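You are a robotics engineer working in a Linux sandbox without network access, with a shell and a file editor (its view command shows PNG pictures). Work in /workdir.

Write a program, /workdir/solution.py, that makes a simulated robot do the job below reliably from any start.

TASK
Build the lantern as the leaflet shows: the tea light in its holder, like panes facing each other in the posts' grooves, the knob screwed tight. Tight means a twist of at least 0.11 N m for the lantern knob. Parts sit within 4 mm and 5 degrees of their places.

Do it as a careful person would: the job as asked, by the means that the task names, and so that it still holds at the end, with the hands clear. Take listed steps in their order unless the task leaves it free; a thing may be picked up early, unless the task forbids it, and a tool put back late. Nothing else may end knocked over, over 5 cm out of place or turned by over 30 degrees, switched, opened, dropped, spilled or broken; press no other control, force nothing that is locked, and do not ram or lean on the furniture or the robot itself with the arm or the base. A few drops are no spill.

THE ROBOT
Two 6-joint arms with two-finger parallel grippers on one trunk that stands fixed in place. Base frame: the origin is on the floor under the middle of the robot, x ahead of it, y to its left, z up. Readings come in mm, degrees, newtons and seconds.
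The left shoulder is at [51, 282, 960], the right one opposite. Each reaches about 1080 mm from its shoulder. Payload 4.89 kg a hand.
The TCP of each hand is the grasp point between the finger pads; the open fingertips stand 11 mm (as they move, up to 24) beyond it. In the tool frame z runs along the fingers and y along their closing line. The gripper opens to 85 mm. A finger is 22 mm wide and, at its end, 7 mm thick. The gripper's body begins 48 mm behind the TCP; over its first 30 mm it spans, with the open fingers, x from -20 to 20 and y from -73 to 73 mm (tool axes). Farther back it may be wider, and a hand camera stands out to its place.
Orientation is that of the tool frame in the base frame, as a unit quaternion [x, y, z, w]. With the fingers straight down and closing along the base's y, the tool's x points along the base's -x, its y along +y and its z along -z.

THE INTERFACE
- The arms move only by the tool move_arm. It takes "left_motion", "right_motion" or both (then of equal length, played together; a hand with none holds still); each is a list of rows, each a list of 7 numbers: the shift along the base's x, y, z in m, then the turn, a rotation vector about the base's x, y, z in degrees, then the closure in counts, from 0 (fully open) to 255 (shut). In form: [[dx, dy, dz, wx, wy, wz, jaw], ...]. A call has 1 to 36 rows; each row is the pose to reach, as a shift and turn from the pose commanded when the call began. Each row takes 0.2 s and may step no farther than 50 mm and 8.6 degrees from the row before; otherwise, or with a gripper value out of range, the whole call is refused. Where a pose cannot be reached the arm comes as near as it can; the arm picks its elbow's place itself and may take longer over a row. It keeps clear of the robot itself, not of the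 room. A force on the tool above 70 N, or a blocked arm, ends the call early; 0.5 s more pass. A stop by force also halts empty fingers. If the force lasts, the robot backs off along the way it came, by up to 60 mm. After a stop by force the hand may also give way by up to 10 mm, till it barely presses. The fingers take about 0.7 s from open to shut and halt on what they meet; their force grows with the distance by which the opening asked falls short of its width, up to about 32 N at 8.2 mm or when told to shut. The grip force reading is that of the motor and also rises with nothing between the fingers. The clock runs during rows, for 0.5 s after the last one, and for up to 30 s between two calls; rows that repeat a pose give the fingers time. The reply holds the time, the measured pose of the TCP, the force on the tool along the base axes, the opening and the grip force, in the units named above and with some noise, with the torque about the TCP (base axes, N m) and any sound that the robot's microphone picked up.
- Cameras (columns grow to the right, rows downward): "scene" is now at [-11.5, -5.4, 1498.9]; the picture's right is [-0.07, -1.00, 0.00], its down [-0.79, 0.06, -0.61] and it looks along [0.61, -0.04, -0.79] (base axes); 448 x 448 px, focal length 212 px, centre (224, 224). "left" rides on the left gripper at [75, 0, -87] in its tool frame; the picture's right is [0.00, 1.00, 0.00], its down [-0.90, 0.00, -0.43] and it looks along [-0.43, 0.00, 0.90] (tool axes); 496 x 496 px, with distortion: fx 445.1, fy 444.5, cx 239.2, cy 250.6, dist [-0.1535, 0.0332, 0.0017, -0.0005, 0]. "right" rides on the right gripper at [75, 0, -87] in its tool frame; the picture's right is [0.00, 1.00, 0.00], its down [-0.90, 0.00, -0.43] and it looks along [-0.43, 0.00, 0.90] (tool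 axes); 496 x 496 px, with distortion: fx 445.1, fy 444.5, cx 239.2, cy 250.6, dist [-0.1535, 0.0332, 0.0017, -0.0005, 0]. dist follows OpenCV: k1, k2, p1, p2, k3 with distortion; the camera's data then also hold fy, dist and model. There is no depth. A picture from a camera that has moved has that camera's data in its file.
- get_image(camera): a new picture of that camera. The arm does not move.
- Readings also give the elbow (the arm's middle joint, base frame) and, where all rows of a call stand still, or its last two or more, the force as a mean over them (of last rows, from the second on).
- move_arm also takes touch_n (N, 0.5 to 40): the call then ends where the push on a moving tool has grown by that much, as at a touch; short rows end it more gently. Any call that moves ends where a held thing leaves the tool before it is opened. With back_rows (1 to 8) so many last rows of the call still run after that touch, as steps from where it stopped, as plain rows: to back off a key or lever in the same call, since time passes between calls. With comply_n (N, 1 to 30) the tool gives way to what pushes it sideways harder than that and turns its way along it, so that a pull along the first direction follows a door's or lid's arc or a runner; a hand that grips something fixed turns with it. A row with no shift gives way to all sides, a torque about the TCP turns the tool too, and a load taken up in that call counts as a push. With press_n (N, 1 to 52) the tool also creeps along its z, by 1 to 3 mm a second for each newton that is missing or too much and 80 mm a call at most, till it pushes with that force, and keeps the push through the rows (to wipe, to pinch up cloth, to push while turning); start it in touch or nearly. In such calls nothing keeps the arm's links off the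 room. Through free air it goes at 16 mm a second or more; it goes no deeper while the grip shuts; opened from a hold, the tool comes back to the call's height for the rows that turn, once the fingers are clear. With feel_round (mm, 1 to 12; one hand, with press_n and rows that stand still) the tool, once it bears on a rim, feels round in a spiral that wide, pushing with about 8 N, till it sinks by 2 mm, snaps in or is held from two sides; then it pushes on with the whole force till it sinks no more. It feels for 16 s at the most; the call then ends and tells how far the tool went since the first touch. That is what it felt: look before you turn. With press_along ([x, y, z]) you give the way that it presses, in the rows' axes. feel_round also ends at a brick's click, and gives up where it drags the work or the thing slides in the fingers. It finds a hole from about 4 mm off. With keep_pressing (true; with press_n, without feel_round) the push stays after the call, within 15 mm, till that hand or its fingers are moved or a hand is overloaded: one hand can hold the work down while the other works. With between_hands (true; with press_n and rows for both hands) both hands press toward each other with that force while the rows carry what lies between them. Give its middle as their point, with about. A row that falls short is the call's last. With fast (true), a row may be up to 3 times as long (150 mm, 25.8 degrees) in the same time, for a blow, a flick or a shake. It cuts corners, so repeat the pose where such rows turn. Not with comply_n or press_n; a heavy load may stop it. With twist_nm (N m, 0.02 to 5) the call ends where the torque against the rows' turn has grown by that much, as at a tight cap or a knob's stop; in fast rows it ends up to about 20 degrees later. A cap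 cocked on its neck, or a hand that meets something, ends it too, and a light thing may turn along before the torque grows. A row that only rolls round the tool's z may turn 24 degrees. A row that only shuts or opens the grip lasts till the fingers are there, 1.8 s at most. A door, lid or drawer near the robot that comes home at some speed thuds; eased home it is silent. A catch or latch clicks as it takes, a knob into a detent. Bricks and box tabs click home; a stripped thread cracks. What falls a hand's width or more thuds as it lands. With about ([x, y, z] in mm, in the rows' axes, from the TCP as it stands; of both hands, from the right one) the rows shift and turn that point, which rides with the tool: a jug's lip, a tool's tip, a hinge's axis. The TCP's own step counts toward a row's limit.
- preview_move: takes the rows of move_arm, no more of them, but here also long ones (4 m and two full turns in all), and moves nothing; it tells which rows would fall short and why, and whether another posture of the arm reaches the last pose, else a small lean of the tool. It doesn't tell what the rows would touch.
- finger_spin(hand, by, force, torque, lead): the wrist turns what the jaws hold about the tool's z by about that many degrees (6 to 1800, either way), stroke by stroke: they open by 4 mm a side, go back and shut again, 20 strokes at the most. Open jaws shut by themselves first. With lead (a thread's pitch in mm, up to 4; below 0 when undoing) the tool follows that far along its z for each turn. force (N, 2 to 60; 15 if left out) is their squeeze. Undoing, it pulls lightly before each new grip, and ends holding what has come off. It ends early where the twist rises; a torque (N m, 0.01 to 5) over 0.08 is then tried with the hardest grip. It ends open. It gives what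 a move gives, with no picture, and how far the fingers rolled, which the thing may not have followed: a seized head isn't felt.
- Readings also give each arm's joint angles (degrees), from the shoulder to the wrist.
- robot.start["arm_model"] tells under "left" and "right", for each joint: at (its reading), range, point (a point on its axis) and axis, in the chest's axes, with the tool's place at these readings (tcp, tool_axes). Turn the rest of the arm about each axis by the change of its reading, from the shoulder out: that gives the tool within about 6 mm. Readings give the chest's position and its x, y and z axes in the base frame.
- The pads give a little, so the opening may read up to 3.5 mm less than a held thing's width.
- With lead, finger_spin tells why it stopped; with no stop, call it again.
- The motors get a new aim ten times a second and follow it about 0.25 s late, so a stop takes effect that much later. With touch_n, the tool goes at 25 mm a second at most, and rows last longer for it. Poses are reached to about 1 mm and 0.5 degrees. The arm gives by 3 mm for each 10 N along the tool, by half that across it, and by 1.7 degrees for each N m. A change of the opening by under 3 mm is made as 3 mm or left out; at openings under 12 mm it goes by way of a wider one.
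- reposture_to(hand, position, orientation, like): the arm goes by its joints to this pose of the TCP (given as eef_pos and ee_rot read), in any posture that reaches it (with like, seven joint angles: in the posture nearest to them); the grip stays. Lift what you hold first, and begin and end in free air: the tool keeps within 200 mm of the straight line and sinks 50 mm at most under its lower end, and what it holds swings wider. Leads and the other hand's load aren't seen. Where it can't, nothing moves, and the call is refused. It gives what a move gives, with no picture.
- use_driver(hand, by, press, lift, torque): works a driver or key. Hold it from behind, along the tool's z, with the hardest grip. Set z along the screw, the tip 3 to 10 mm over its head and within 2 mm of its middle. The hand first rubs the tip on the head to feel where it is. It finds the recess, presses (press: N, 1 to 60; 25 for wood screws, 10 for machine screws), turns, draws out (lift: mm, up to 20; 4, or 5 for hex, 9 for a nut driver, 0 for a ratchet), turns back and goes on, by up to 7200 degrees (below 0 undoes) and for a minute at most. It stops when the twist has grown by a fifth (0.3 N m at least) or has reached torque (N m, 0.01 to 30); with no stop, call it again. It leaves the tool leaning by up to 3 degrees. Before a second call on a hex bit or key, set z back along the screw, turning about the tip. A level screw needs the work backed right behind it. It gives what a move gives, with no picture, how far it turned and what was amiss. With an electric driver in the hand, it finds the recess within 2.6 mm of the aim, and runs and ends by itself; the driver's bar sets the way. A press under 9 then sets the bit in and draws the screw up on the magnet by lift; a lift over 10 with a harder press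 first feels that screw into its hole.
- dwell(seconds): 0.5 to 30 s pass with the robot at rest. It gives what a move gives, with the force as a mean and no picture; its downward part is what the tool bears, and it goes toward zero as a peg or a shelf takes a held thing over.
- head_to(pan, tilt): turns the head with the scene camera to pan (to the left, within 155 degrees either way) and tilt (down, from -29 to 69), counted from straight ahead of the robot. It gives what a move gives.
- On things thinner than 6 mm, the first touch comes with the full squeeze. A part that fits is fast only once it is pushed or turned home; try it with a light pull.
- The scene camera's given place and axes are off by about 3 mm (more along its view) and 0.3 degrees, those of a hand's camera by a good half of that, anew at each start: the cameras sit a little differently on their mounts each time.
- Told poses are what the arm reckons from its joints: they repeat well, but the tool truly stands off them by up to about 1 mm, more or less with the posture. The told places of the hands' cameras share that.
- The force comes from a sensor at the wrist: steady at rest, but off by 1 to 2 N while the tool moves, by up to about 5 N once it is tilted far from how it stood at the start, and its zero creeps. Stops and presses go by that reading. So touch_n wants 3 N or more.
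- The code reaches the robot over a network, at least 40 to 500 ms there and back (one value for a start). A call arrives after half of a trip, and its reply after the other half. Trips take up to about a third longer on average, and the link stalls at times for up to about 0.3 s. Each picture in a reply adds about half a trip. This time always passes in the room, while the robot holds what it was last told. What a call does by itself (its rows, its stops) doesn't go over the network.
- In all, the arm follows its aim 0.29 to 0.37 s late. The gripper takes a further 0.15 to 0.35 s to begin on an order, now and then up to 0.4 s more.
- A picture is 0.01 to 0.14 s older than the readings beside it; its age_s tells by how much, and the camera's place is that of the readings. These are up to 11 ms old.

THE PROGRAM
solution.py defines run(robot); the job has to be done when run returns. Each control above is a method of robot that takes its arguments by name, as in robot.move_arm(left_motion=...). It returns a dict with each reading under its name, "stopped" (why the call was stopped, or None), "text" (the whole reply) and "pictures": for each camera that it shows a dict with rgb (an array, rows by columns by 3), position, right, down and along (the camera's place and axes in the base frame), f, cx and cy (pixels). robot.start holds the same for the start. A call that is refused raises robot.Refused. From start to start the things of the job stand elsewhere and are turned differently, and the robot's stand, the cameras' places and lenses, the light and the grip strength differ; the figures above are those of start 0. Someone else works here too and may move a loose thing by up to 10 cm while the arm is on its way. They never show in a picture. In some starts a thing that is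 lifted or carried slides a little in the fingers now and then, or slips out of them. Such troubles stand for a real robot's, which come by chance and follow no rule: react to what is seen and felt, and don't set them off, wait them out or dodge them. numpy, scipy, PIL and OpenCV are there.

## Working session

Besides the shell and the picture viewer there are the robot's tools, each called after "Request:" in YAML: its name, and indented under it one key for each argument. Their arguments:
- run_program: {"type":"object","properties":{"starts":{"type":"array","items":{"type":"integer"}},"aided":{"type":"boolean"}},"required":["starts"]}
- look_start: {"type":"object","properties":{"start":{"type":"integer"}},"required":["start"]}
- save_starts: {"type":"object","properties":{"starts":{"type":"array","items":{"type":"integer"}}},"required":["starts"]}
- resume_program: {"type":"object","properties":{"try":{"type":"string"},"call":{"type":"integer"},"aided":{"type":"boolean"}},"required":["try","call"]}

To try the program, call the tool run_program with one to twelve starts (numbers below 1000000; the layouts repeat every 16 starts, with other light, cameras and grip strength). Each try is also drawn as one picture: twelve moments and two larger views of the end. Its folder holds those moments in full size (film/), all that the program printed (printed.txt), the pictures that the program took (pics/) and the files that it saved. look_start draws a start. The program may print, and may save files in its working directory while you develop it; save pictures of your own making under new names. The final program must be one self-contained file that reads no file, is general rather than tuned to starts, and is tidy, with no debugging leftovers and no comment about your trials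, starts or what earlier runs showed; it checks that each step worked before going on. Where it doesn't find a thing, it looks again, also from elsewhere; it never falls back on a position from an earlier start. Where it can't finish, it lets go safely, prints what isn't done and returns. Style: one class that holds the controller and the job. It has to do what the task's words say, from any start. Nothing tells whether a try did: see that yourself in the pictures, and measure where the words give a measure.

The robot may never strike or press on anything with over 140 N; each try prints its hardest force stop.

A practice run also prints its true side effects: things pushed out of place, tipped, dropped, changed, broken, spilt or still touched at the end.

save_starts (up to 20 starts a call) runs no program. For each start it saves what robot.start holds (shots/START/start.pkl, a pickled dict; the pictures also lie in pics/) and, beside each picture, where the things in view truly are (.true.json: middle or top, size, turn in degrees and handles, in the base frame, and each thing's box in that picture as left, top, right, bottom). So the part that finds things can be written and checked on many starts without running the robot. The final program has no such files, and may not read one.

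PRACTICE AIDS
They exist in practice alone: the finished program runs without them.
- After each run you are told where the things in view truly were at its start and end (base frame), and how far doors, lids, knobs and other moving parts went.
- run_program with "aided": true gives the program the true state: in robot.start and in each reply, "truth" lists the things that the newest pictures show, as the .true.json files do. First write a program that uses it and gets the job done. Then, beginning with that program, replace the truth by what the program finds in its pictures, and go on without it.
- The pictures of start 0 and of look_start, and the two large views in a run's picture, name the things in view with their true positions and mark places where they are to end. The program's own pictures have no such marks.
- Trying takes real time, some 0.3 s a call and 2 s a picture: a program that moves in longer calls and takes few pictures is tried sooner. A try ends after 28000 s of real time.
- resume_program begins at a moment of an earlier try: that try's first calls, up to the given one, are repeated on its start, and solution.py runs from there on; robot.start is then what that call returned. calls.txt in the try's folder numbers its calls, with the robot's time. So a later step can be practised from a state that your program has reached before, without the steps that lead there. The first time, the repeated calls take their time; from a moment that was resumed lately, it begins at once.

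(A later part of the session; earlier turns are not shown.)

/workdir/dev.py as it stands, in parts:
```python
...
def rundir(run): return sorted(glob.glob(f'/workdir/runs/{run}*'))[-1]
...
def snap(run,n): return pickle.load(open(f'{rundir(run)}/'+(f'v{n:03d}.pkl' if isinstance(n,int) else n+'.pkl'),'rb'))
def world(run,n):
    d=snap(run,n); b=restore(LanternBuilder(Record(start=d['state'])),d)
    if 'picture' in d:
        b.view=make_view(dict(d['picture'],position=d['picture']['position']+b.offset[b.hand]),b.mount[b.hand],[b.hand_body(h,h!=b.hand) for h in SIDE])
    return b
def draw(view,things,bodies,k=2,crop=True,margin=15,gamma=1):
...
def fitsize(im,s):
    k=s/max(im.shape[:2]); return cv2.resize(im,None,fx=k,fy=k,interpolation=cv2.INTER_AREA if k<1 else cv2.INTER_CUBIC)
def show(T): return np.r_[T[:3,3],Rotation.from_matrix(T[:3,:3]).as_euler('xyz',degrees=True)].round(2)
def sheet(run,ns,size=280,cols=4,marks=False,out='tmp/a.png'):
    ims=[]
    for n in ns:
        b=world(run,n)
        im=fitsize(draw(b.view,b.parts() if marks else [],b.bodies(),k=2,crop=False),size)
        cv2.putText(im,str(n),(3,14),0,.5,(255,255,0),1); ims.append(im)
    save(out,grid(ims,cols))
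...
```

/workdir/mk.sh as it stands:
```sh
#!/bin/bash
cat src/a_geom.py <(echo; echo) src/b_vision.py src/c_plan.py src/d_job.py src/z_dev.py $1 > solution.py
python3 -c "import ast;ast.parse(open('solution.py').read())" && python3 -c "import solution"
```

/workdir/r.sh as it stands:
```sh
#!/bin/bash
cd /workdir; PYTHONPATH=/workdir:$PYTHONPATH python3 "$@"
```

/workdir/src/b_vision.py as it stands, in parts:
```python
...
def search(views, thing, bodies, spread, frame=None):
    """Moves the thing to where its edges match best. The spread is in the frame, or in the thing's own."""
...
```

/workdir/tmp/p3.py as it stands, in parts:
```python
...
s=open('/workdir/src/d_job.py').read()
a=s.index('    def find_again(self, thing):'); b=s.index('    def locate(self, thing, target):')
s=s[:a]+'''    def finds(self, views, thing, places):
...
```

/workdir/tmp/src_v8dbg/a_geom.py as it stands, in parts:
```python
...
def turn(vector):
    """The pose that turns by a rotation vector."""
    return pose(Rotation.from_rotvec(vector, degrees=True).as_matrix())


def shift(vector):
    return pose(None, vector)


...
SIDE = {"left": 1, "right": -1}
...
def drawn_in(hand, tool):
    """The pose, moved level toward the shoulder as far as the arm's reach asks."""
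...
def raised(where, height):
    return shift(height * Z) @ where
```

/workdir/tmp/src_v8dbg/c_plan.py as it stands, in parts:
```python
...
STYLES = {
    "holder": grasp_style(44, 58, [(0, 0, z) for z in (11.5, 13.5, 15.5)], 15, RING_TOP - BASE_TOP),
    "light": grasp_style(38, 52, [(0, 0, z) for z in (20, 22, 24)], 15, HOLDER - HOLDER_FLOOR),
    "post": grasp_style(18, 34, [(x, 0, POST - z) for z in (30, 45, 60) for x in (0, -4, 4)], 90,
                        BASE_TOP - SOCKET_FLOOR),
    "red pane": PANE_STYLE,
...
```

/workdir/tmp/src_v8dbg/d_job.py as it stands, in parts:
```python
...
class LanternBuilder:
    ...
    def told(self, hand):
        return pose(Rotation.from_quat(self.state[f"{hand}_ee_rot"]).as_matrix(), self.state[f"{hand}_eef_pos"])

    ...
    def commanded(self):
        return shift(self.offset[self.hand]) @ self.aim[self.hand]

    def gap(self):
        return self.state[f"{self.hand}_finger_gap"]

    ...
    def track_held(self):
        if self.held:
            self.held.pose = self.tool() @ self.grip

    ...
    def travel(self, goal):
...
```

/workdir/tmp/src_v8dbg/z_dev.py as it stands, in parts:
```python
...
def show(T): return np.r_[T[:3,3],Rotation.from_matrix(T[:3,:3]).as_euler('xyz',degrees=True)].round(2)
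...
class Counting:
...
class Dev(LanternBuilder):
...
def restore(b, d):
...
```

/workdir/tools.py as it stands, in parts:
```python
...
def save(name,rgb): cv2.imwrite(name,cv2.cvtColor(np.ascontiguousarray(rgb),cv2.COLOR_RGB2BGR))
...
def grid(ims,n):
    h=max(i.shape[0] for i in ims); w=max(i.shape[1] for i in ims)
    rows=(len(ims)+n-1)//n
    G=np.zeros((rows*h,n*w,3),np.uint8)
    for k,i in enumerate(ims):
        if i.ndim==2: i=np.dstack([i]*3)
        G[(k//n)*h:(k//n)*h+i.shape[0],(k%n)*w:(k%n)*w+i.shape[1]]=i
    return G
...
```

View /workdir/runs/032_start180/film.png

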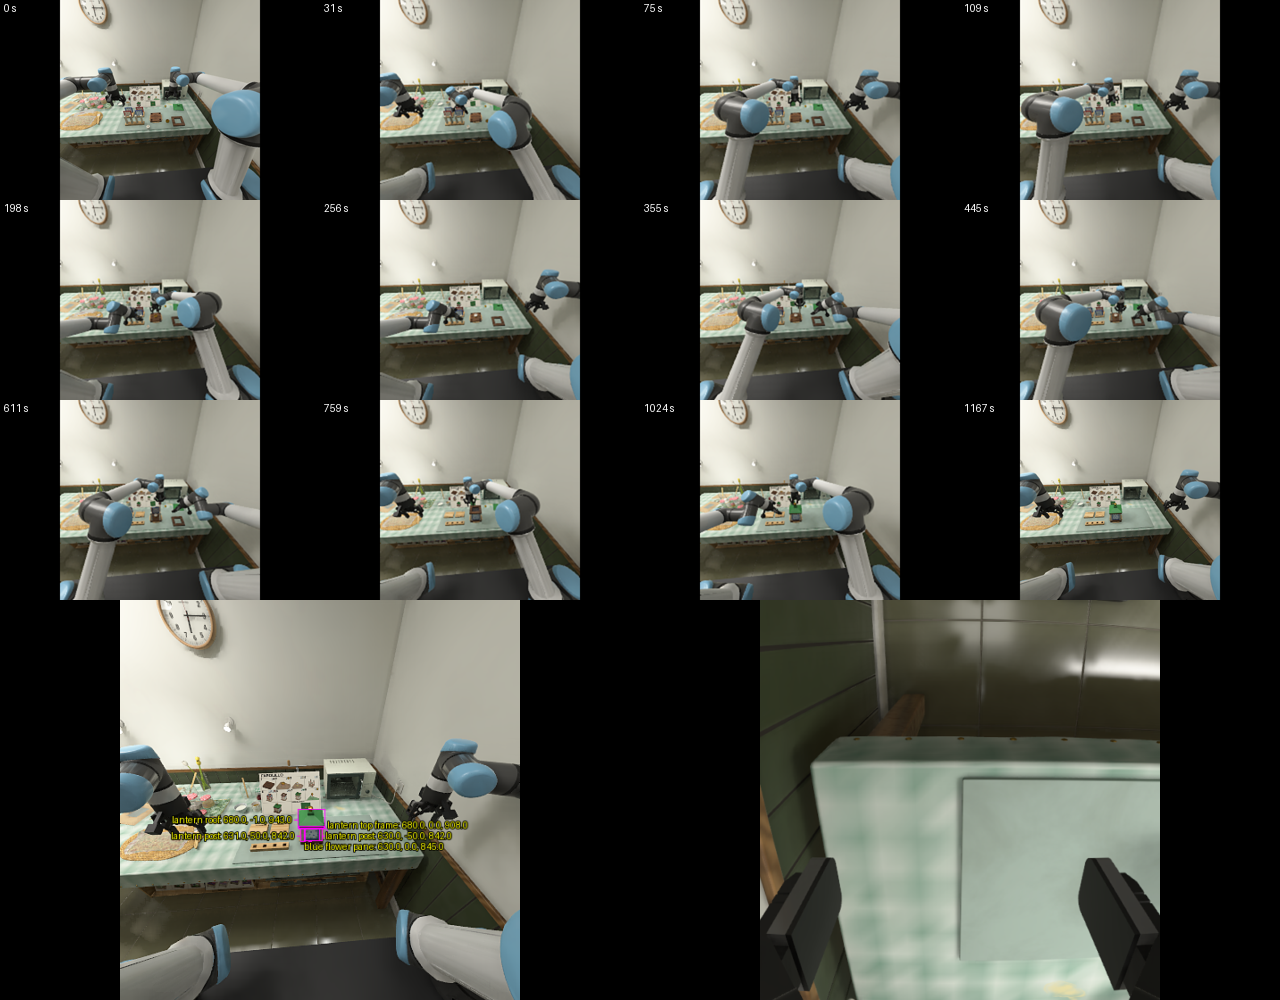

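```bash
cd /workdir; ls runs/032_start180 runs/032_start180/film; tail -12 runs/032_start180/calls.txt | cut -c1-250; grep -n -i "spin" runs/032_start180/calls.txt | cut -c1-300
```

```text
runs/032_start180:
calls.txt
film
film.png
pics
printed.txt
solution.py

runs/032_start180/film:
00_0s.png
01_31s.png
02_75s.png
03_109s.png
04_198s.png
05_256s.png
06_355s.png
07_445s.png
08_611s.png
09_759s.png
10_1024s.png
11_1167s.png
498 1135.1 s get_image
499 1137.8 s move_arm
500 1150.6 s finger_spin
501 1152.4 s move_arm
502 1152.8 s get_image
503 1153.2 s get_image
504 1156.0 s move_arm
505 1156.4 s get_image
506 1157.0 s get_image
507 1161.6 s move_arm
508 1163.4 s move_arm
509 1166.8 s move_arm
475:475 978.6 s finger_spin
480:480 1024.5 s finger_spin
485:485 1069.2 s finger_spin
490:490 1114.6 s finger_spin
495:495 1132.4 s finger_spin
500:500 1150.6 s finger_spin
```

```bash
cd /workdir; cat > tmp/q35.py <<'EOF'
from dev import *
import re
ims=[]
for run in ('027_start152','028_start152','028_start168','017_start88','029_start16','029_start17','029_start18','029_start20','029_start25'):
    log=open(rundir(run)+'/log.txt').read() if os.path.exists(rundir(run)+'/log.txt') else ''
    n=len(glob.glob(rundir(run)+'/v*.pkl')); print(run,n)
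    print('\n'.join(l[:170] for l in log.splitlines() if re.search('slipped|again|Stopped|drop',l))[:900])
EOF
sed -i '1a import os' tmp/q35.py; ./r.sh tmp/q35.py; cat src/z_dev.py; cat e13.py; cat e14.py
```

```text
027_start152 110
[500] c257 v99 MISHAP RuntimeError: a part slipped out of the fingers 0.0 [853.9, 24.1, 1035.9]
028_start152 163
[611] c319 v121 MISHAP RuntimeError: a part slipped out of the fingers 0.0 [802.4, -53.1, 1036.8]
028_start168 124
[539] c290 v110 MISHAP RuntimeError: a part slipped out of the fingers 0.0 [824.2, -73.5, 1037.6]
017_start88 146
[361] c201 v77 MISHAP RuntimeError: a part slipped out of the fingers 0.0 [773.8, -96.8, 944.9]
029_start16 121
[455] c237 v88 MISHAP RuntimeError: a part slipped out of the fingers (test) 0.0 [781.3, -97.8, 1036.2]
[514] c274 v103 MISHAP RuntimeError: a part slipped out of the fingers (test) 0.0 [753.1, -80.8, 1037.2]
[556] c299 v110 MISHAP RuntimeError: a part slipped out of the fingers (test) 0.0 [753.7, 134.4, 1038.8]
[596] c323 v117 MISHAP RuntimeError: a part slipped out of the fingers (test) 0.0 [782.0, 133.6, 1038.2]
029_start17 110
[520] c234 v90 MISHAP RuntimeError: a part slipped out of the fingers (test) 0.0 [875.0, -166.2, 1036.0]
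[573] c259 v97 MISHAP RuntimeError: a part slipped out of the fingers (test) 0.0 [834.3, -55.7, 1046.2]
[620] c284 v104 MISHAP RuntimeError: a part slipped out of the fingers (test) 0.0 [779.9, -204.6, 1035.5]
029_start18 121
[500] c234 v88 MISHAP RuntimeError: a part slipped out of the fingers (test) 0.0 [830.4, -105.3, 1036.6]
[568] c270 v100 MISHAP RuntimeError: a part slipped out of the fingers (test) 0.0 [866.6, 84.2, 1034.9]
[614] c294 v107 MISHAP RuntimeError: a part slipped out of the fingers (test) 0.0 [811.5, 209.6, 1036.7]
[660] c318 v114 MISHAP RuntimeError: a part slipped out of the fingers (test) 0.0 [730.5, -96.9, 1036.8]
029_start20 113
[484] c231 v88 MISHAP RuntimeError: a part slipped out of the fingers (test) 0.0 [729.6, -0.8, 1037.4]
[531] c257 v97 MISHAP RuntimeError: a part slipped out of the fingers (test) 0.0 [689.0, 38.1, 1038.3]
[579] c281 v104 MISHAP RuntimeError: a part slipped out of the fingers (test) 0.0 [679.1, 48.4, 1037.7]
[609] c298 v109 MISHAP RuntimeError: a part slipped out of the fingers (test) 0.0 [717.8, 200.0, 1038.1]
029_start25 114
[456] c235 v88 MISHAP RuntimeError: a part slipped out of the fingers (test) 0.0 [722.7, 99.7, 1036.8]
[531] c276 v101 MISHAP RuntimeError: a part slipped out of the fingers (test) 0.0 [764.0, 250.0, 1038.2]
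[576] c300 v108 MISHAP RuntimeError: a part slipped out of the fingers (test) 0.0 [628.2, -48.7, 1038.2]


import pickle, time, traceback
np.set_printoptions(suppress=True, precision=2, linewidth=170)
def show(T): return np.r_[T[:3,3],Rotation.from_matrix(T[:3,:3]).as_euler('xyz',degrees=True)].round(2)
T0 = time.time()
def LOG(*a):
    with open('log.txt','a') as f: print(*a, file=f)
class Counting:
    def __init__(self, robot, count=0): self.r = robot; self.count = count; self.start = robot.start; self.Refused = robot.Refused
    def __getattr__(self, name):
        def call(**k):
            self.count += 1
            reply = getattr(self.r, name)(**k)
            heard = [l for l in reply['text'].split('\n') if 'sound' in l or 'heard' in l]
            if heard or (reply.get('stopped') and 'as much as was asked' not in reply['stopped']): LOG('   !!', self.count, reply.get('stopped'), heard)
            return reply
        return call
_settle = settle
def settle(*a, **k):
    settle.last = _settle(*a, **k); return settle.last
class Dev(LanternBuilder):
    n = 0
    def note(self, *a): LOG(f"[{self.state['clock']:.0f}] c{self.robot.count} v{self.n}", *a)
    def mark(self, name):
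        pickle.dump(self.snapshot(), open(name + '.pkl', 'wb')); self.note('== mark', name, 'real', round(time.time() - T0))
    def snapshot(self):
        return dict(hand=self.hand, mount=dict(self.mount), offset={k: v.copy() for k, v in self.offset.items()}, base=self.base and self.base.pose,
                    kit=[(t.kind, t.pose, t.home, t.placed) for t in self.kit], fixtures=[([s.corners for s in f.solids], f.pose) for f in self.fixtures],
                    held=next((k for k, t in enumerate(self.kit) if t is self.held), None), grip=self.grip, aim=dict(self.aim), jaw=dict(self.jaw),
                    state={k: v for k, v in self.state.items() if k != 'pictures'}, count=self.robot.count, surveyed=self.surveyed)
    def look(self):
        v = super().look()
        self.n += 1
        d = self.snapshot(); d['picture'] = self.state['pictures'][self.hand]
        pickle.dump(d, open(f'v{self.n:03d}.pkl', 'wb'))
        return v
    def look_twice(self, near):
        o = self.offset[self.hand].copy(); r = super().look_twice(near); self.doff = self.offset[self.hand] - o; return r
    def sight(self, thing, share):
        p = thing.pose
        try: super().sight(thing, share)
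        finally: self.note('sight', thing.kind, round(settle.last, 2), show(thing.pose) - show(p))
    def take(self, thing, plan):
        self.mark(f'take{self.robot.count:03d}')
        self.note('plan', thing.kind, plan.hand, round(plan.cost), show(thing.pose @ plan.grasp), show(plan.target))
        self.target = plan.target
        try: super().take(thing, plan)
        finally: self.note('gap', self.gap(), self.state[self.hand + '_gripper_force'], self.state[self.hand + '_eef_pos'])
    def check_grip(self):
        g = self.grip; s = None
        try: s = super().check_grip(); return s
        finally: self.note('grip', s and round(s, 2), show(shift(-8 * Z) @ self.grip @ inverse(g) @ shift(8 * Z)), 'off', self.doff, 'at', show(inverse(self.target) @ self.tool() @ self.grip))
    def insert(self, target, depth):
        self.target = target; super().insert(target, depth)
    def lower(self, target, depth):
        a = self.held.pose[:3, 3] - target[:3, 3]; super().lower(target, depth)
        self.note('tap from', a, 'to', self.held.pose[:3, 3] - target[:3, 3], self.state[self.hand + '_ft_force'])
    def set_back(self):
        self.note('MISHAP', traceback.format_exc().strip().split('\n')[-1], self.gap(), self.state[self.hand + '_eef_pos']); self.mark(f'mishap{self.robot.count:03d}'); super().set_back()
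    def find_again(self, thing):
        p = thing.pose; super().find_again(thing); self.note('FOUND', thing.kind, show(thing.pose), 'moved', thing.pose[:3, 3] - p[:3, 3])
    def locate(self, thing, target):
        super().locate(thing, target); self.note('placed', thing.kind, round(settle.last, 2), show(inverse(target) @ thing.pose))
    def knob_height(self):
        h = None
        try: h = super().knob_height(); return h
        finally: self.note('knob', h and round(h, 2), round(settle.last, 2), 'roof', show(inverse(self.base.pose) @ self.the('roof').pose))
    def spin(self, d):
        r = super().spin(d); self.note('spin', self.state.get('fingers rolled'), r); return r
def marked(name):
    def step(self): getattr(LanternBuilder, name)(self); self.mark(name)
    setattr(Dev, name, step)
for _n in ('survey','set_holder','set_light','set_posts','set_panes','set_frame','set_roof','set_knob','tighten_knob'): marked(_n)
def restore(b, d):
    if isinstance(d, str): d = pickle.load(open(d, 'rb'))
    b.state = {**d['state'], **b.state}; b.hand=d['hand']; b.mount=dict(d['mount']); b.offset={k:v.copy() for k,v in d['offset'].items()}; b.aim=dict(d['aim']); b.jaw=dict(d['jaw'])
    b.base=part('base',d['base']) if d['base'] is not None else None
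    if 'kit' not in d: d['kit']=[(k,p,p,False) for k,p in d['loose']]+[(k,p,p,True) for k,p in d['placed']]
    b.kit=[part(k,p) for k,p,_,_ in d['kit']]
    for t,(_,_,h,p) in zip(b.kit,d['kit']): t.home=h; t.placed=p
    b.fixtures=[body([solid(c) for c in cs],p) for cs,p in d['fixtures']]
    b.held=b.kit[d['held']] if d['held'] is not None else None; b.grip=d['grip']; b.surveyed=d.get('surveyed',True)
    if hasattr(b.robot,'count'): b.robot.count=d.get('count',0)
    return b
class Loser(Dev):
    lose = None
    def follow(self, path, **options):
        if self.lose is not None and self.held and len(path) > 4 and not options:
            k = int(self.lose.integers(1, min(len(path), 19))); self.lose = None
            hand = self.hand; aim = self.aim[hand]
            stretch = [shift(-self.offset[hand]) @ t for t in path[:k + 3]]
            rows = [[*(t[:3, 3] - aim[:3, 3]) / 1000, *turn_between(aim, t), 255 if i < k else 205] for i, t in enumerate(stretch)]
            self.call(self.robot.move_arm, **{f"{hand}_motion": np.array(rows).tolist()}); self.aim[hand] = stretch[-1]
            self.jaw[hand] = 205; held = self.held; self.held = None
            self.follow([self.commanded()] * 5); self.set_gap(0); self.held = held
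            self.note('DROPPED', held.kind, 'row', k, 'of', len(path), show(path[k] @ self.grip))
            raise RuntimeError('a part slipped out of the fingers (test)')
        return super().follow(path, **options)
class Trial(Loser):
    kinds = ('holder', 'light', 'post', 'frame', 'roof', 'knob'); lost = False
    def fit(self, thing, targets):
        self.lose = self.rng if thing.kind in self.kinds else None
        try: super().fit(thing, targets); self.note('RESULT ok', thing.kind)
        except RuntimeError as e:
            self.note('RESULT FAIL', thing.kind, e); self.kit = [t for t in self.kit if t is not thing]; self.lost = self.lost or thing.kind not in ('holder', 'light')
        self.lose = None
def run(robot):
    import builtins; builtins.print = lambda *a, _p=print, **k: _p(*a, **k) if 'file' in k else None
    b = Trial(Counting(robot)); b.rng = np.random.default_rng(int(np.asarray(robot.start['pictures']['scene']['rgb']).sum()))
    b.survey(); b.set_holder(); b.set_light()
    for step in (b.set_posts, b.set_panes, b.set_frame, b.set_roof, b.set_knob):
        if not b.lost: step()
    b.mark('end')
def run(robot):
    b = restore(Dev(Counting(robot)), '/workdir/runs/027_start136/set_posts.pkl')
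    pane = min((t for t in b.kit if t.kind == 'red pane'), key=lambda t: t.pose[0, 3])
    targets = min((b.pane_place(k) for k in range(4)), key=lambda p: p[0][0, 3])
    plan = plan_transfer(pane, targets, b.obstacles(pane), STYLES[pane.kind].depth)
    print(plan.hand, show(pane.pose @ plan.grasp), show(plan.target))
    try:
        for k in range(4):
            b.take(pane, plan)
            b.travel(drawn_in(b.hand, raised(plan.target, plan.depth + 28) @ inverse(b.grip)))
            print(k, 'there', b.gap(), b.state[b.hand + '_joint angles'])
            b.insert(pane.home, RACK); b.held = None; b.set_gap(26); b.lift(50, step=15.0); pane.pose = pane.home
    except RuntimeError as e: print('FAILED', e, b.state[b.hand + '_eef_pos'])
```

```bash
cd /workdir; cat > tmp/q36.py <<'EOF'
from dev import *
ims=[]
for run,n in (('027_start152',101),('028_start152',123),('028_start168',112),('029_start16',90),('029_start16',105),('029_start16',112),('029_start17',92),('029_start17',99),('029_start17',106),('029_start18',90),('029_start18',102),('029_start18',109),('029_start20',90),('029_start20',99),('029_start20',106),('029_start25',90),('029_start25',103),('029_start25',110),('029_start16',119),('029_start20',111)):
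    b=world(run,n); im=fitsize(draw(b.view,[],[],k=1,crop=False),300); cv2.putText(im,f'{run[1:3]}/{run[9:]} {n}',(3,14),0,.5,(255,255,0),1); ims.append(im)
save('tmp/a.png',grid(ims,5))
EOF
./r.sh tmp/q36.py
```

```text
(no output)
```

View /workdir/tmp/a.png

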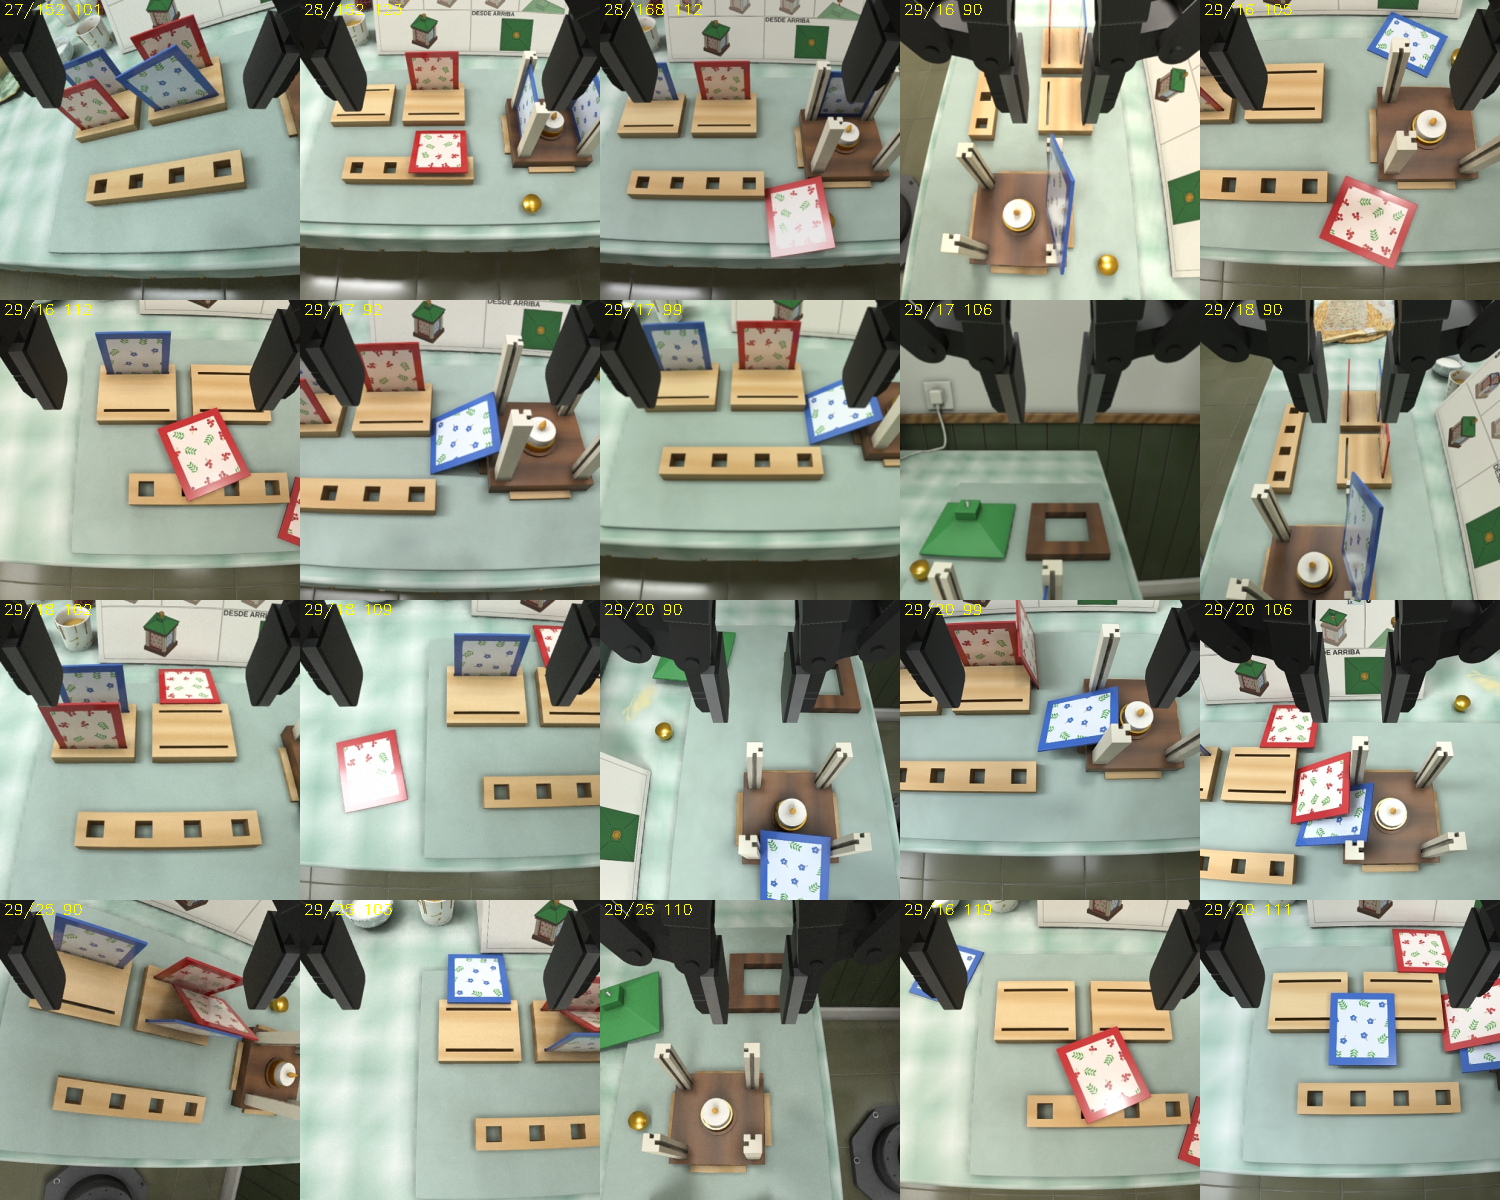

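```bash
cd /workdir; grep -H "RESULT FAIL" runs/030*/log.txt | cut -c1-200; for r in $(grep -l "RESULT FAIL" runs/030*/log.txt); do echo "== $r"; grep -B26 "RESULT FAIL" $r | grep -v "mark\| gap \|sight" | cut -c1-210 | tail -22; done; cat t5.py
```

```text
runs/030_start24/log.txt:[1194] c535 v189 RESULT FAIL red pane the red pane is lost
runs/030_start27/log.txt:[1509] c824 v287 RESULT FAIL knob the knob could not be set in
runs/030_start28/log.txt:[298] c169 v63 RESULT FAIL light the light is out of reach
== runs/030_start24/log.txt
[904] c453 v160 grip 0.93 [ 0.19 -0.18 -0.35 -0.13  0.37  0.27] off [ 0.42 -0.52 -0.07] at [  0.01  -0.2  144.97   0.27   0.14   0.2 ]
[906] c456 v162 grip 0.96 [-0.03  0.   -0.05  0.08 -0.19 -0.01] off [-0.03 -0.07  0.01] at [  0.88   0.41 129.2    0.19  -0.41   0.18]
[927] c464 v162 tap from [  0.17  -0.39 120.55] to [-0.22  0.11  0.14] [-0.1, -0.1, -0.1]
[927] c466 v164 grip 0.96 [ 0.57 -0.1  -0.28  0.06  0.1  -0.07] off [0.13 0.08 0.01] at [-0.89 -0.05  0.16  0.11  0.16  0.22]
[932] c470 v166 placed blue pane 0.85 [-0.8  -0.26  0.04 -0.18  0.06  0.17]
[932] c470 v166 RESULT ok blue pane
[932] c470 v166 plan red pane left 43 [ 867.7   191.8   866.3  -178.37   24.14   90.53] [ 780.11 -150.43  792.8     0.      0.     89.79]
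   !! 483 stopped in row 11 (left hand): the held thing left the tool; the commanded pose is now the measured one ['heard: thud']
[961] c483 v169 MISHAP RuntimeError: a part slipped out of the fingers 0.0 [799.9, -62.2, 1036.0]
[1030] c499 v175 FOUND red pane [838.33  34.24 782.98 -11.31  19.    84.28] moved [  38.55  102.65 -154.79]
[1030] c499 v175 placed red pane 0.68 [184.88 -57.53  -9.82 -11.31  19.    -5.5 ]
[1030] c499 v175 plan red pane right 29 [ 821.76   62.72  875.94 -169.29   -3.29  -92.61] [ 780.11 -150.43  792.8     0.      0.     89.79]
[1057] c509 v178 MISHAP RuntimeError: the fingers missed the red pane 0.0 [834.7, 63.5, 876.7]
[1194] c535 v189 RESULT FAIL red pane the red pane is lost
== runs/030_start27/log.txt
[1420] c785 v275 plan knob right 69 [ 923.09 -185.63  788.97  163.77  -16.38  127.84] [ 730.26 -100.37  971.97    0.      0.      0.08]
[1439] c792 v277 MISHAP RuntimeError: the fingers met something on their way to the knob 43.2 [921.6, -186.4, 795.7]
[1450] c798 v279 FOUND knob [ 916.56 -165.36  766.25   11.24   65.52  -51.47] moved [0.96 0.61 0.53]
[1450] c798 v279 placed knob 0.49 [ 186.22  -65.25 -205.71   11.24   65.52  -51.55]
[1450] c798 v279 plan knob right 69 [ 921.92 -186.57  789.43  160.98  -15.8   130.02] [ 730.26 -100.37  971.97    0.      0.      0.08]
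[1470] c805 v281 MISHAP RuntimeError: the fingers met something on their way to the knob 44.4 [921.4, -186.7, 795.9]
[1480] c811 v283 FOUND knob [ 917.51 -164.55  764.97   19.03   64.77  -42.57] moved [ 1.92  1.41 -1.11]
[1480] c811 v283 placed knob 0.48 [ 187.16  -64.44 -206.99   19.03   64.77  -42.65]
[1480] c811 v283 plan knob right 70 [ 922.38 -186.27  787.78  157.57  -15.14  132.76] [ 730.26 -100.37  971.97    0.      0.      0.08]
[1499] c818 v285 MISHAP RuntimeError: the fingers met something on their way to the knob 43.9 [922.3, -187.3, 795.5]
[1509] c824 v287 FOUND knob [ 915.84 -166.17  766.99    5.63   65.22  -57.81] moved [-0.25 -0.18  2.21]
[1509] c824 v287 placed knob 0.51 [ 185.5   -66.06 -204.98    5.63   65.22  -57.89]
[1509] c824 v287 RESULT FAIL knob the knob could not be set in
== runs/030_start28/log.txt
[212] c109 v41 plan light right 0 [ 744.48 -234.24  805.18  179.81    0.21 -165.  ] [729.25 -99.71 795.3   -0.     0.04  -0.03]
[232] c122 v44 DROPPED light row 1 of 5 [ 744.78 -234.96  782.48    0.      0.     -0.  ]
[232] c122 v44 MISHAP RuntimeError: a part slipped out of the fingers (test) 37.5 [743.8, -235.7, 832.6]
[239] c127 v46 grip 0.88 [-0.1   0.33 -0.91 -0.12  0.09  0.2 ] off [-0.   -0.11 -0.08] at [-0.65 -0.47 28.33 -0.02  0.11  0.08]
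[241] c130 v48 grip 0.84 [ 0.11 -0.43 -0.42  0.16 -0.16 -0.07] off [0.   0.08 0.06] at [-0.46 -0.49 12.41 -0.13 -0.09  0.16]
[247] c133 v48 tap from [-0.46  0.01  3.91] to [-0.16  0.01  1.31] [0.5, 0.1, 1.4]
[247] c135 v50 grip 0.81 [-0.12  0.22  0.73  0.03  1.38 -0.01] off [-0.   -0.09 -0.07] at [-0.73 -0.02  0.52 -0.52  1.24  0.16]
[262] c143 v52 FOUND light [ 744.31 -233.43  768.43   -0.75    0.62   -0.  ] moved [ 0.46  0.67 -0.57]
[262] c143 v52 placed light 0.61 [  15.14 -133.72  -26.86   -0.75    0.58    0.02]
[262] c143 v52 plan light right 0 [ 744.71 -232.96  805.12 -179.44   -0.79 -165.  ] [729.25 -99.71 795.3   -0.     0.04  -0.03]
[284] c157 v57 grip 0.86 [-0.58  0.21 -1.07 -0.27 -0.76 -0.01] off [-0.14  0.09  0.  ] at [ 0.33  0.9  40.75  0.54 -0.46 -0.04]
[286] c160 v59 grip 0.84 [-0.1   0.08 -0.34  0.1   0.69  0.09] off [ 0.08 -0.18 -0.06] at [ 0.08 -0.33 24.45 -0.27  0.7  -0.12]
[294] c163 v59 tap from [ 0.16  0.07 15.95] to [ 0.07 -0.1   1.04] [0.6, -0.4, 0.8]
[294] c165 v61 grip 0.99 [-3.38  0.24 14.29 -0.45 -1.75  0.01] off [0.15 0.24 0.04] at [  4.14   1.68 -13.22   1.16  -1.5   -0.14]
[298] c169 v63 placed light 0.56 [  8.01   2.62 -12.41   1.34  -1.63  -0.23]
[298] c169 v63 RESULT FAIL light the light is out of reach
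from dev import *
import sys
N={'frame':'lantern top frame','roof':'lantern roof','holder':'tea light holder','light':'battery tea light','knob':'lantern knob','post':'lantern post','red pane':'berry pane','blue pane':'blue flower pane'}
def from_truth(s):
    T=truth(s); b=LanternBuilder(Record(start=load(s))); b.surveyed=True
    c=[t for t in T if t['name']=='lantern base'][0]['centre']; b.base=part('base',shift([c[0],c[1],769]))
    for k,n in N.items():
        for t in T:
            if t['name']==n: b.kit.append(part(k,shift([*t['centre'][:2],round(t['centre'][2]-t['size'][2]/2)])@turn(t['yaw']*Z)))
    [setattr(t,'home',t.pose) for t in b.kit]; b.fixtures=[body([box(77, 40, 0, 22), box(40, 77, 0, 22)], b.base.pose)]+racks(b.kit,769)
    return b
if __name__=='__main__':
  import dev
  for s in sys.argv[1:]:
    if '=' in s:
        k,v=s.split('='); setattr(dev,k,float(v)); continue
    s=int(s); b=from_truth(s); out=[]
    if 'knob' in b.missing(): b.kit.append(part('knob',shift(b.base.pose[:3,3]+(150,0,0))))
    if b.missing(): print(s,'missing',b.missing())
    def carry(thing,plan):
        st=max(posture(plan.hand,w).stretch for w in (stance(thing)@plan.grasp,raised(stance(thing)@plan.grasp,45),plan.target@plan.grasp,raised(plan.target@plan.grasp,plan.depth+8)))
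        out.append(f"{thing.kind[:4]}{'*' if plan.target[2,3]<770 else ''}:{plan.hand[0]}{round(tilt(turn(180*X)@plan.target@plan.grasp))}({plan.cost:.0f},{st:.0f})")
        thing.home=thing.pose; thing.pose=plan.target
    b.carry=carry; t=time.time()
    for step in ('set_holder','set_light','set_posts','set_panes','set_frame','set_roof','set_knob'):
        try: getattr(b,step)()
        except RuntimeError as e: out.append(step+'?'+str(e))
    k=b.the('knob'); p=plan_transfer(k,[stance(k)],b.obstacles(k),0,lean=0); out.append(f'spin {p.hand[0]} {posture(p.hand,k.pose@p.grasp).stretch:.0f} {posture(p.hand,raised(k.pose@p.grasp,45)).stretch:.0f}' if p else 'NOSPIN')
    print(s,round(time.time()-t),' '.join(out))
```

```bash
cd /workdir; for f in $(grep -l "left the tool" runs/0{1,2,3}*/log.txt); do r=$(basename $(dirname $f)); s=${r#*start}; grep -n "MISHAP RuntimeError: a part slipped out of the fingers [0-9]" $f | while IFS= read -r l; do n=${l%%:*}; p=$(head -$n $f | grep " plan " | tail -1 | cut -c1-150); k=$(head -$n $f | grep -c " plan "); echo "$r L$((s%16)) #$k $(echo $p | tr -s ' ') || $(echo ${l#*:} | sed 's/MISHAP.*fingers//')"; done; done | sort -t' ' -k2,2V | cut -c1-230
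```

```text
015_start64 L0 #3 [204] c107 v41 plan post right 6 [ 655.21 164.89 892.14 -179.97 -0.08 -90.75] [ 779.8 -150.39 774.94 0.04 0.04 90. ] || [232] c119 v44  0.0 [734.3, -34.8, 1052.6]
015_start65 L1 #13 [768] c386 v145 plan frame right 13 [ 757.65 -402.94 794.76 -179.6 -0.46 179.64] [ 829.46 -200.08 900.25 0.01 0.03 -0.26] || [792] c398 v148  0.0 [756.3, -404.0, 957.7]
017_start81 L1 #15 [1190] c640 v233 plan roof right 6 [ 924.92 -454.96 833.68 -179.7 -0.15 179.87] [ 829.65 -200.33 909.13 0. 0. -0.09] || [1212] c651 v236  0.0 [925.3, -455.2, 868.0]
017_start81 L1 #17 [1264] c684 v249 plan knob right 15 [ 972.55 -349.26 803.25 -179.2 8.78 -179.88] [ 829.81 -200.41 971.19 0. 0. -0.3 ] || [1288] c696 v252  0.0 [953.5, -351.3, 981.0]
017_start82 L2 #3 [215] c104 v41 plan post right 12 [ 703.92 109.82 891.34 -179.98 -0.16 -89.18] [829.17 -50.38 773.93 -0.01 -0.25 179.86] || [249] c116 v44  0.0 [776.0, 7.7, 1051.4]
017_start83 L3 #3 [208] c103 v41 plan knob right 0 [ 835.93 -128.42 804.31 -179.89 0.23 -165. ] [ 745.06 -285.69 769.09 0. 0. -14.99] || [233] c115 v44  0.0 [786.2, -215.8, 884.1]
026_start131 L3 #1 [131] c48 v19 plan holder right 8 [ 714.71 -41.23 799.32 -179.58 -0.57 -90. ] [ 730.12 -151.12 793.95 0.02 -0.29 -74.68] || [171] c60 v22  0.0 [714.9, -40.4, 840.6]
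026_start131 L3 #2 [186] c67 v24 plan holder right 8 [ 713.62 -41.28 799.32 -178.94 -0.18 -90. ] [ 730.12 -151.12 793.95 0.02 -0.29 -74.68] || [223] c86 v31  0.0 [729.8, -151.2, 840.5]
027_start147 L3 #13 [706] c398 v151 plan roof right 21 [ 936.75 -407.28 828.12 -175.5 3.54 135.91] [ 730.34 -149.2 909.27 0. 0. 90.07] || [728] c410 v154  0.0 [922.6, -408.3, 973.8]
028_start164 L4 #1 [117] c48 v19 plan holder right 4 [ 614.42 -135.92 798.58 178.89 0.23 -165. ] [679.28 -0.76 793.16 -0.03 0.11 0.09] || [166] c60 v22  31.6 [672.7, -16.3, 878.9]
030_start20 L4 #21 [1347] c711 v252 plan roof right 7 [ 864.71 -322.13 831.21 -178.22 -12.21 173.04] [680.97 -2.22 909.55 0. 0. 90.68] || [1364] c721 v255  0.0 [864.3, -323.2, 866.4]
026_start133 L5 #12 [706] c376 v140 plan roof right 1 [ 775.28 -354.53 833.66 -179.78 0.03 179.8 ] [680.61 -99.07 909.64 0. 0. -0.22] || [726] c387 v143  17.6 [774.3, -354.8, 869.4]
029_start22 L6 #5 [284] c157 v63 plan post left 1 [ 706.3 221.09 892.24 179.89 0.24 -179.94] [731.44 -48.72 775.36 -0.12 0.26 -90.31] || [305] c169 v66  0.0 [705.4, 219.0, 927.8]
014_start56 L8 #3 [193] c103 v41 plan knob right 18 [ 930.02 -78.52 803.74 -179.61 7.69 -164.95] [ 696.65 -102.62 768.6 0. 0. 0. ] || [212] c114 v44  0.0 [929.9, -78.2, 838.3]
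017_start88 L8 #6 [336] c188 v74 plan post left 12 [ 755.17 169. 892.12 179.68 0.46 -178.94] [ 780.02 -101.08 774.99 -0.13 -0.06 -90.05] || [361] c201 v77  0.0 [773.8, -96.8, 944.9]
027_start136 L8 #12 [800] c371 v140 plan red pane right 51 [ 860.43 42.2 866.5 -177.25 24.05 -88.85] [ 878.59 -150.86 793.07 0. 0. 89.86] || [828] c384 v143  0.0 [863.0, 41.9, 909.3]
027_start152 L8 #8 [448] c245 v96 plan blue pane right 55 [868.29 42.52 866.9 178.33 24.03 -90.66] [ 880.69 -149.91 793.36 0. 0. 89.87] || [500] c257 v99  0.0 [853.9, 24.1, 1035.9]
028_start152 L8 #10 [586] c307 v118 plan red pane left 43 [ 868.06 192. 866.97 -178.42 23.99 90.75] [ 780.5 -150.51 793.44 0. 0. 90.05] || [611] c319 v121  0.0 [802.4, -53.1, 1036.8]
028_start168 L8 #9 [509] c276 v107 plan red pane left 36 [ 867.3 192.2 866.28 -179.21 23.91 90.5 ] [ 829.57 -99.87 792.72 0. 0. -179.88] || [539] c290 v110  0.0 [824.2, -73.5, 1037.6]
030_start24 L8 #16 [932] c470 v166 plan red pane left 43 [ 867.7 191.8 866.3 -178.37 24.14 90.53] [ 780.11 -150.43 792.8 0. 0. 89.79] || [961] c483 v169  0.0 [799.9, -62.2, 1036.0]
023_start89 L9 #1 [111] c48 v19 plan knob right 0 [ 798.88 -41.7 804.15 179.72 -0.3 -165. ] [798.66 -41.59 769.27 0. 0. 0. ] || [161] c60 v22  0.0 [691.6, -118.7, 891.5]
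026_start137 L9 #7 [422] c216 v85 plan blue pane left 10 [ 717.13 149.49 868.33 -178.69 -0.04 90.06] [729.91 -50.84 793.15 0. 0. 90.27] || [444] c227 v88  0.0 [714.2, 149.3, 903.9]
028_start169 L9 #14 [683] c406 v155 plan knob right 5 [ 813.41 -107.01 804.41 179.85 0.44 -150. ] [680.15 -48.03 972.37 0. 0. -0.03] || [701] c416 v158  0.0 [812.8, -107.1, 838.4]
028_start170 L10 #3 [189] c105 v41 plan post left 17 [ 704.39 266.76 891.86 -179.89 8.26 -89.37] [829.56 -1.06 774.78 -0.06 -0.14 179.78] || [230] c119 v44  0.0 [788.5, 85.2, 1052.0]
030_start26 L10 #18 [1067] c533 v184 plan frame right 14 [ 707.31 -251.04 794.55 -179.63 -0.56 179.43] [779.77 -49.53 899.84 0.15 -0.07 89.89] || [1087] c544 v187  0.0 [711.7, -207.4, 964.9]
030_start26 L10 #21 [1204] c613 v211 plan roof right 2 [ 875.85 -303.32 833.22 179.9 -0.15 179.85] [780.03 -49.03 909.29 0. 0. -0.19] || [1221] c623 v214  0.0 [875.3, -303.6, 867.4]
030_start26 L10 #22 [1232] c630 v216 plan roof right 2 [ 875.54 -302.84 833.5 179.84 -0.18 179.17] [780.03 -49.03 909.29 0. 0. -0.19] || [1252] c641 v219  11.7 [875.9, -302.3, 976.0]
015_start75 L11 #12 [632] c375 v140 plan roof right 3 [ 897.96 -399.26 832.37 -179.97 -0.08 -157.3 ] [ 730.87 -100.21 909.35 0. 0. 0.02] || [653] c387 v143  0.0 [896.6, -400.1, 1002.5]
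018_start91 L11 #1 [116] c50 v19 plan holder right 4 [ 664. -235.72 796.44 178.54 0.26 -165. ] [ 729.05 -100.24 792.94 -0.1 0.12 0.18] || [151] c62 v22  32.0 [729.6, -99.9, 852.4]
018_start91 L11 #2 [154] c66 v24 plan light right 1 [ 625.12 -46.42 805.76 -179.73 -0.69 -180. ] [ 729.05 -100.24 795.74 -0.06 0.14 15.18] || [168] c76 v27  0.0 [625.6, -46.5, 840.4]
029_start27 L11 #1 [120] c50 v19 plan holder right 5 [ 664.38 -235.85 796.53 179.96 -0.22 -165. ] [ 729.32 -100.57 793.11 -0.06 0.04 -0.08] || [160] c62 v22  12.0 [698.0, -166.7, 877.2]
030_start27 L11 #24 [1311] c750 v265 plan knob right 44 [ 856.46 -50.77 800.86 -179.44 7.46 -44.92] [ 730.26 -100.37 971.97 0. 0. -119.92] || [1342] c762 v268  0.0 [823.0, -65.5, 1029.4]
020_start92 L12 #6 [391] c192 v37 plan post right 87 [817.43 -39.91 797.06 178.67 -30.12 -3.02] [779.86 -51.08 774.52 0.09 -0.01 179.85] || [434] c204 v40  0.0 [813.4, -44.8, 963.7]
022_start92 L12 #4 [271] c131 v52 plan post right 6 [ 654.87 164.32 891.67 -179.8 0.11 -90.4 ] [ 779.61 -151.09 774.56 0.01 0.11 89.85] || [294] c142 v55  0.0 [734.7, -35.6, 971.9]
028_start173 L13 #4 [249] c135 v52 plan post left 11 [704.71 265.22 892.18 179.83 0.13 89.67] [829.82 49.87 774.99 0.02 0.02 179.8 ] || [281] c148 v55  0.0 [710.3, 256.8, 1052.5]
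```

```bash
cd /workdir; sed -n '/c307 v118 plan/,/c319 v121 ==/p' runs/028_start152/log.txt | cut -c1-200; sed -n '305,322p' runs/028_start152/calls.txt; ls runs/028_start152/*.pkl | grep -v "/v[0-9]" | xargs -n1 basename | tr '\n' ' '; cat > tmp/q37.py <<'EOF'
from dev import *
for run,take,mis in (('028_start152','take307','mishap319'),('028_start168','take276','mishap290'),('030_start24','take470','mishap483')):
    d=snap(run,mis); s=d['state']; print(run, {k:s[k] for k in s if k.startswith('left') and 'elbow' not in k}); print(s['text'][:600])
EOF
./r.sh tmp/q37.py
```

```text
[586] c307 v118 plan red pane left 43 [ 868.06  192.    866.97 -178.42   23.99   90.75] [ 780.5  -150.51  793.44    0.      0.     90.05]
[598] c311 v119 sight red pane 1.0 [-0.11  0.14  0.    0.27 -0.09 -0.05]
[600] c313 v120 sight red pane 1.0 [ 0.57 -0.43  0.   -0.06 -0.04 -0.01]
[604] c316 v121 sight red pane 1.0 [-0.45  0.12  0.    0.13 -0.04 -0.02]
[608] c318 v121 gap 2.8 29.0 [864.3, 190.8, 902.4]
   !! 319 stopped in row 11 (left hand): the held thing left the tool; the commanded pose is now the measured one ['heard: thud']
[611] c319 v121 MISHAP RuntimeError: a part slipped out of the fingers 0.0 [802.4, -53.1, 1036.8]
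[611] c319 v121 == mark mishap319 real 1248
305 586.4 s move_arm
306 586.5 s get_image
307 586.6 s get_image
308 591.2 s move_arm
309 596.5 s move_arm
310 598.0 s move_arm
311 598.1 s get_image
312 599.5 s move_arm
313 599.6 s get_image
314 600.8 s move_arm
315 604.4 s move_arm
316 604.5 s get_image
317 606.0 s move_arm
318 607.8 s move_arm
319 610.8 s move_arm
320 612.6 s move_arm
321 614.2 s move_arm
322 618.7 s move_arm
end.pkl mishap319.pkl mishap343.pkl mishap363.pkl mishap373.pkl mishap385.pkl mishap401.pkl mishap417.pkl set_holder.pkl set_light.pkl set_posts.pkl survey.pkl take050.pkl take076.pkl take105.pkl take132.pkl take160.pkl take187.pkl take215.pkl take243.pkl take273.pkl take307.pkl take332.pkl take358.pkl take369.pkl take381.pkl take391.pkl take414.pkl 028_start152 {'left_eef_pos': [802.4, -53.1, 1036.8], 'left_ee_rot': [0.691, 0.692, -0.146, 0.146], 'left_ft_force': [1.1, 0.3, 0.0], 'left_ft_torque': [-0.03, 0.15, -0.07], 'left_finger_gap': 0.0, 'left_gripper_force': 27.1, 'left_joint angles': [17.5, 50.9, 0.0, 36.7, 95.3, 67.3, -70.8], "left joints allow a turn about the tool's z of": [100.0, -240.0], 'left_mean force': [0.54, 0.49, -0.72]}
clock: 610.8
left_eef_pos: [802.4, -53.1, 1036.8]
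left_ee_rot: [0.691, 0.692, -0.146, 0.146]
left_ft_force: [1.1, 0.3, 0.0]
left_ft_torque: [-0.03, 0.15, -0.07]
left_finger_gap: 0.0
left_gripper_force: 27.1
left_joint angles: [17.5, 50.9, 0.0, 36.7, 95.3, 67.3, -70.8]
left_elbow: [371.9, 314.1, 1228.1]
right_eef_pos: [429.1, -430.3, 1099.6]
right_ee_rot: [0.003, 1.0, 0.003, -0.004]
right_ft_force: [2.0, 0.3, 0.2]
right_ft_torque: [-0.06, 0.31, 0.02]
right_finger_gap: 85.0
right_gripper_force: 0.1
right_joint angles: [-23.0, -20.0, 0.0, 112.5, 91.9, 89.8, -22.7]
right_elbow: [-70.9, -357.1, 135
028_start168 {'left_eef_pos': [824.2, -73.5, 1037.6], 'left_ee_rot': [0.068, 0.981, 0.0, 0.183], 'left_ft_force': [-0.1, 1.4, 0.4], 'left_ft_torque': [-0.19, 0.04, -0.06], 'left_finger_gap': 0.0, 'left_gripper_force': 21.5, 'left_joint angles': [26.5, 52.6, 0.0, 35.6, 107.8, 97.9, 17.2], "left joints allow a turn about the tool's z of": [190.0, -150.0], 'left_mean force': [2.33, 0.13, 0.92]}
clock: 539.2
left_eef_pos: [824.2, -73.5, 1037.6]
left_ee_rot: [0.068, 0.981, 0.0, 0.183]
left_ft_force: [-0.1, 1.4, 0.4]
left_ft_torque: [-0.19, 0.04, -0.06]
left_finger_gap: 0.0
left_gripper_force: 21.5
left_joint angles: [26.5, 52.6, 0.0, 35.6, 107.8, 97.9, 17.2]
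left_elbow: [359.1, 263.0, 1218.1]
right_eef_pos: [429.3, -429.9, 1099.6]
right_ee_rot: [0.001, 1.0, 0.0, -0.001]
right_ft_force: [0.7, 0.0, 0.3]
right_ft_torque: [0.0, 0.12, 0.01]
right_finger_gap: 84.8
right_gripper_force: 0.0
right_joint angles: [-22.8, -20.3, 0.0, 112.8, 92.4, 90.0, -22.7]
right_elbow: [-72.9, -356.0, 1358.9]
l
030_start24 {'left_eef_pos': [799.9, -62.2, 1036.0], 'left_ee_rot': [0.693, 0.69, -0.149, 0.145], 'left_ft_force': [-0.5, 0.2, -1.6], 'left_ft_torque': [-0.13, -0.1, 0.03], 'left_finger_gap': 0.0, 'left_gripper_force': 31.3, 'left_joint angles': [18.1, 51.7, 0.0, 35.3, 94.4, 67.1, -70.6], "left joints allow a turn about the tool's z of": [100.0, -240.0], 'left_mean force': [0.35, -0.36, -1.28]}
clock: 961.4
left_eef_pos: [799.9, -62.2, 1036.0]
left_ee_rot: [0.693, 0.69, -0.149, 0.145]
left_ft_force: [-0.5, 0.2, -1.6]
left_ft_torque: [-0.13, -0.1, 0.03]
left_finger_gap: 0.0
left_gripper_force: 31.3
left_joint angles: [18.1, 51.7, 0.0, 35.3, 94.4, 67.1, -70.6]
left_elbow: [374.9, 310.1, 1224.0]
right_eef_pos: [429.9, -429.9, 1099.6]
right_ee_rot: [-0.001, 1.0, 0.0, 0.003]
right_ft_force: [-0.4, -0.6, -1.2]
right_ft_torque: [0.1, -0.07, 0.0]
right_finger_gap: 85.2
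right_gripper_force: 0.1
right_joint angles: [-22.8, -20.4, 0.0, 112.9, 92.8, 89.9, -22.9]
right_elbow: [-74.0, -355.9, 1357
```

```bash
cd /workdir; cat > e15.py <<'EOF'
def run(robot):
    b = restore(Dev(Counting(robot)), '/workdir/runs/028_start152/mishap319.pkl')
    b.aim = {h: b.told(h) for h in SIDE}; b.track_held()
    print('at', b.state['left_eef_pos'], b.gap(), b.state['clock'])
    target = shift((780.5, -150.51, 793.44)) @ turn(90.05 * Z)
    start = b.commanded(); goal = drawn_in(b.hand, raised(target, STYLES['red pane'].depth + 28) @ inverse(b.grip))
    follow = b.follow
    def logged(path, **o):
        print('path', [show(t)[:3].round().tolist() for t in path]); return follow(path, **o)
    b.follow = logged
    try:
        for k in range(6):
            b.travel(goal); print(k, 'there', b.gap(), b.state['clock']); b.follow = follow
            b.travel(start); print(k, 'back', b.gap(), b.state['clock'])
    except RuntimeError as e: print('FAILED', e, b.state[b.hand + '_eef_pos'], b.state['clock'])
EOF
./mk.sh e15.py
```

```text
(no output)
```

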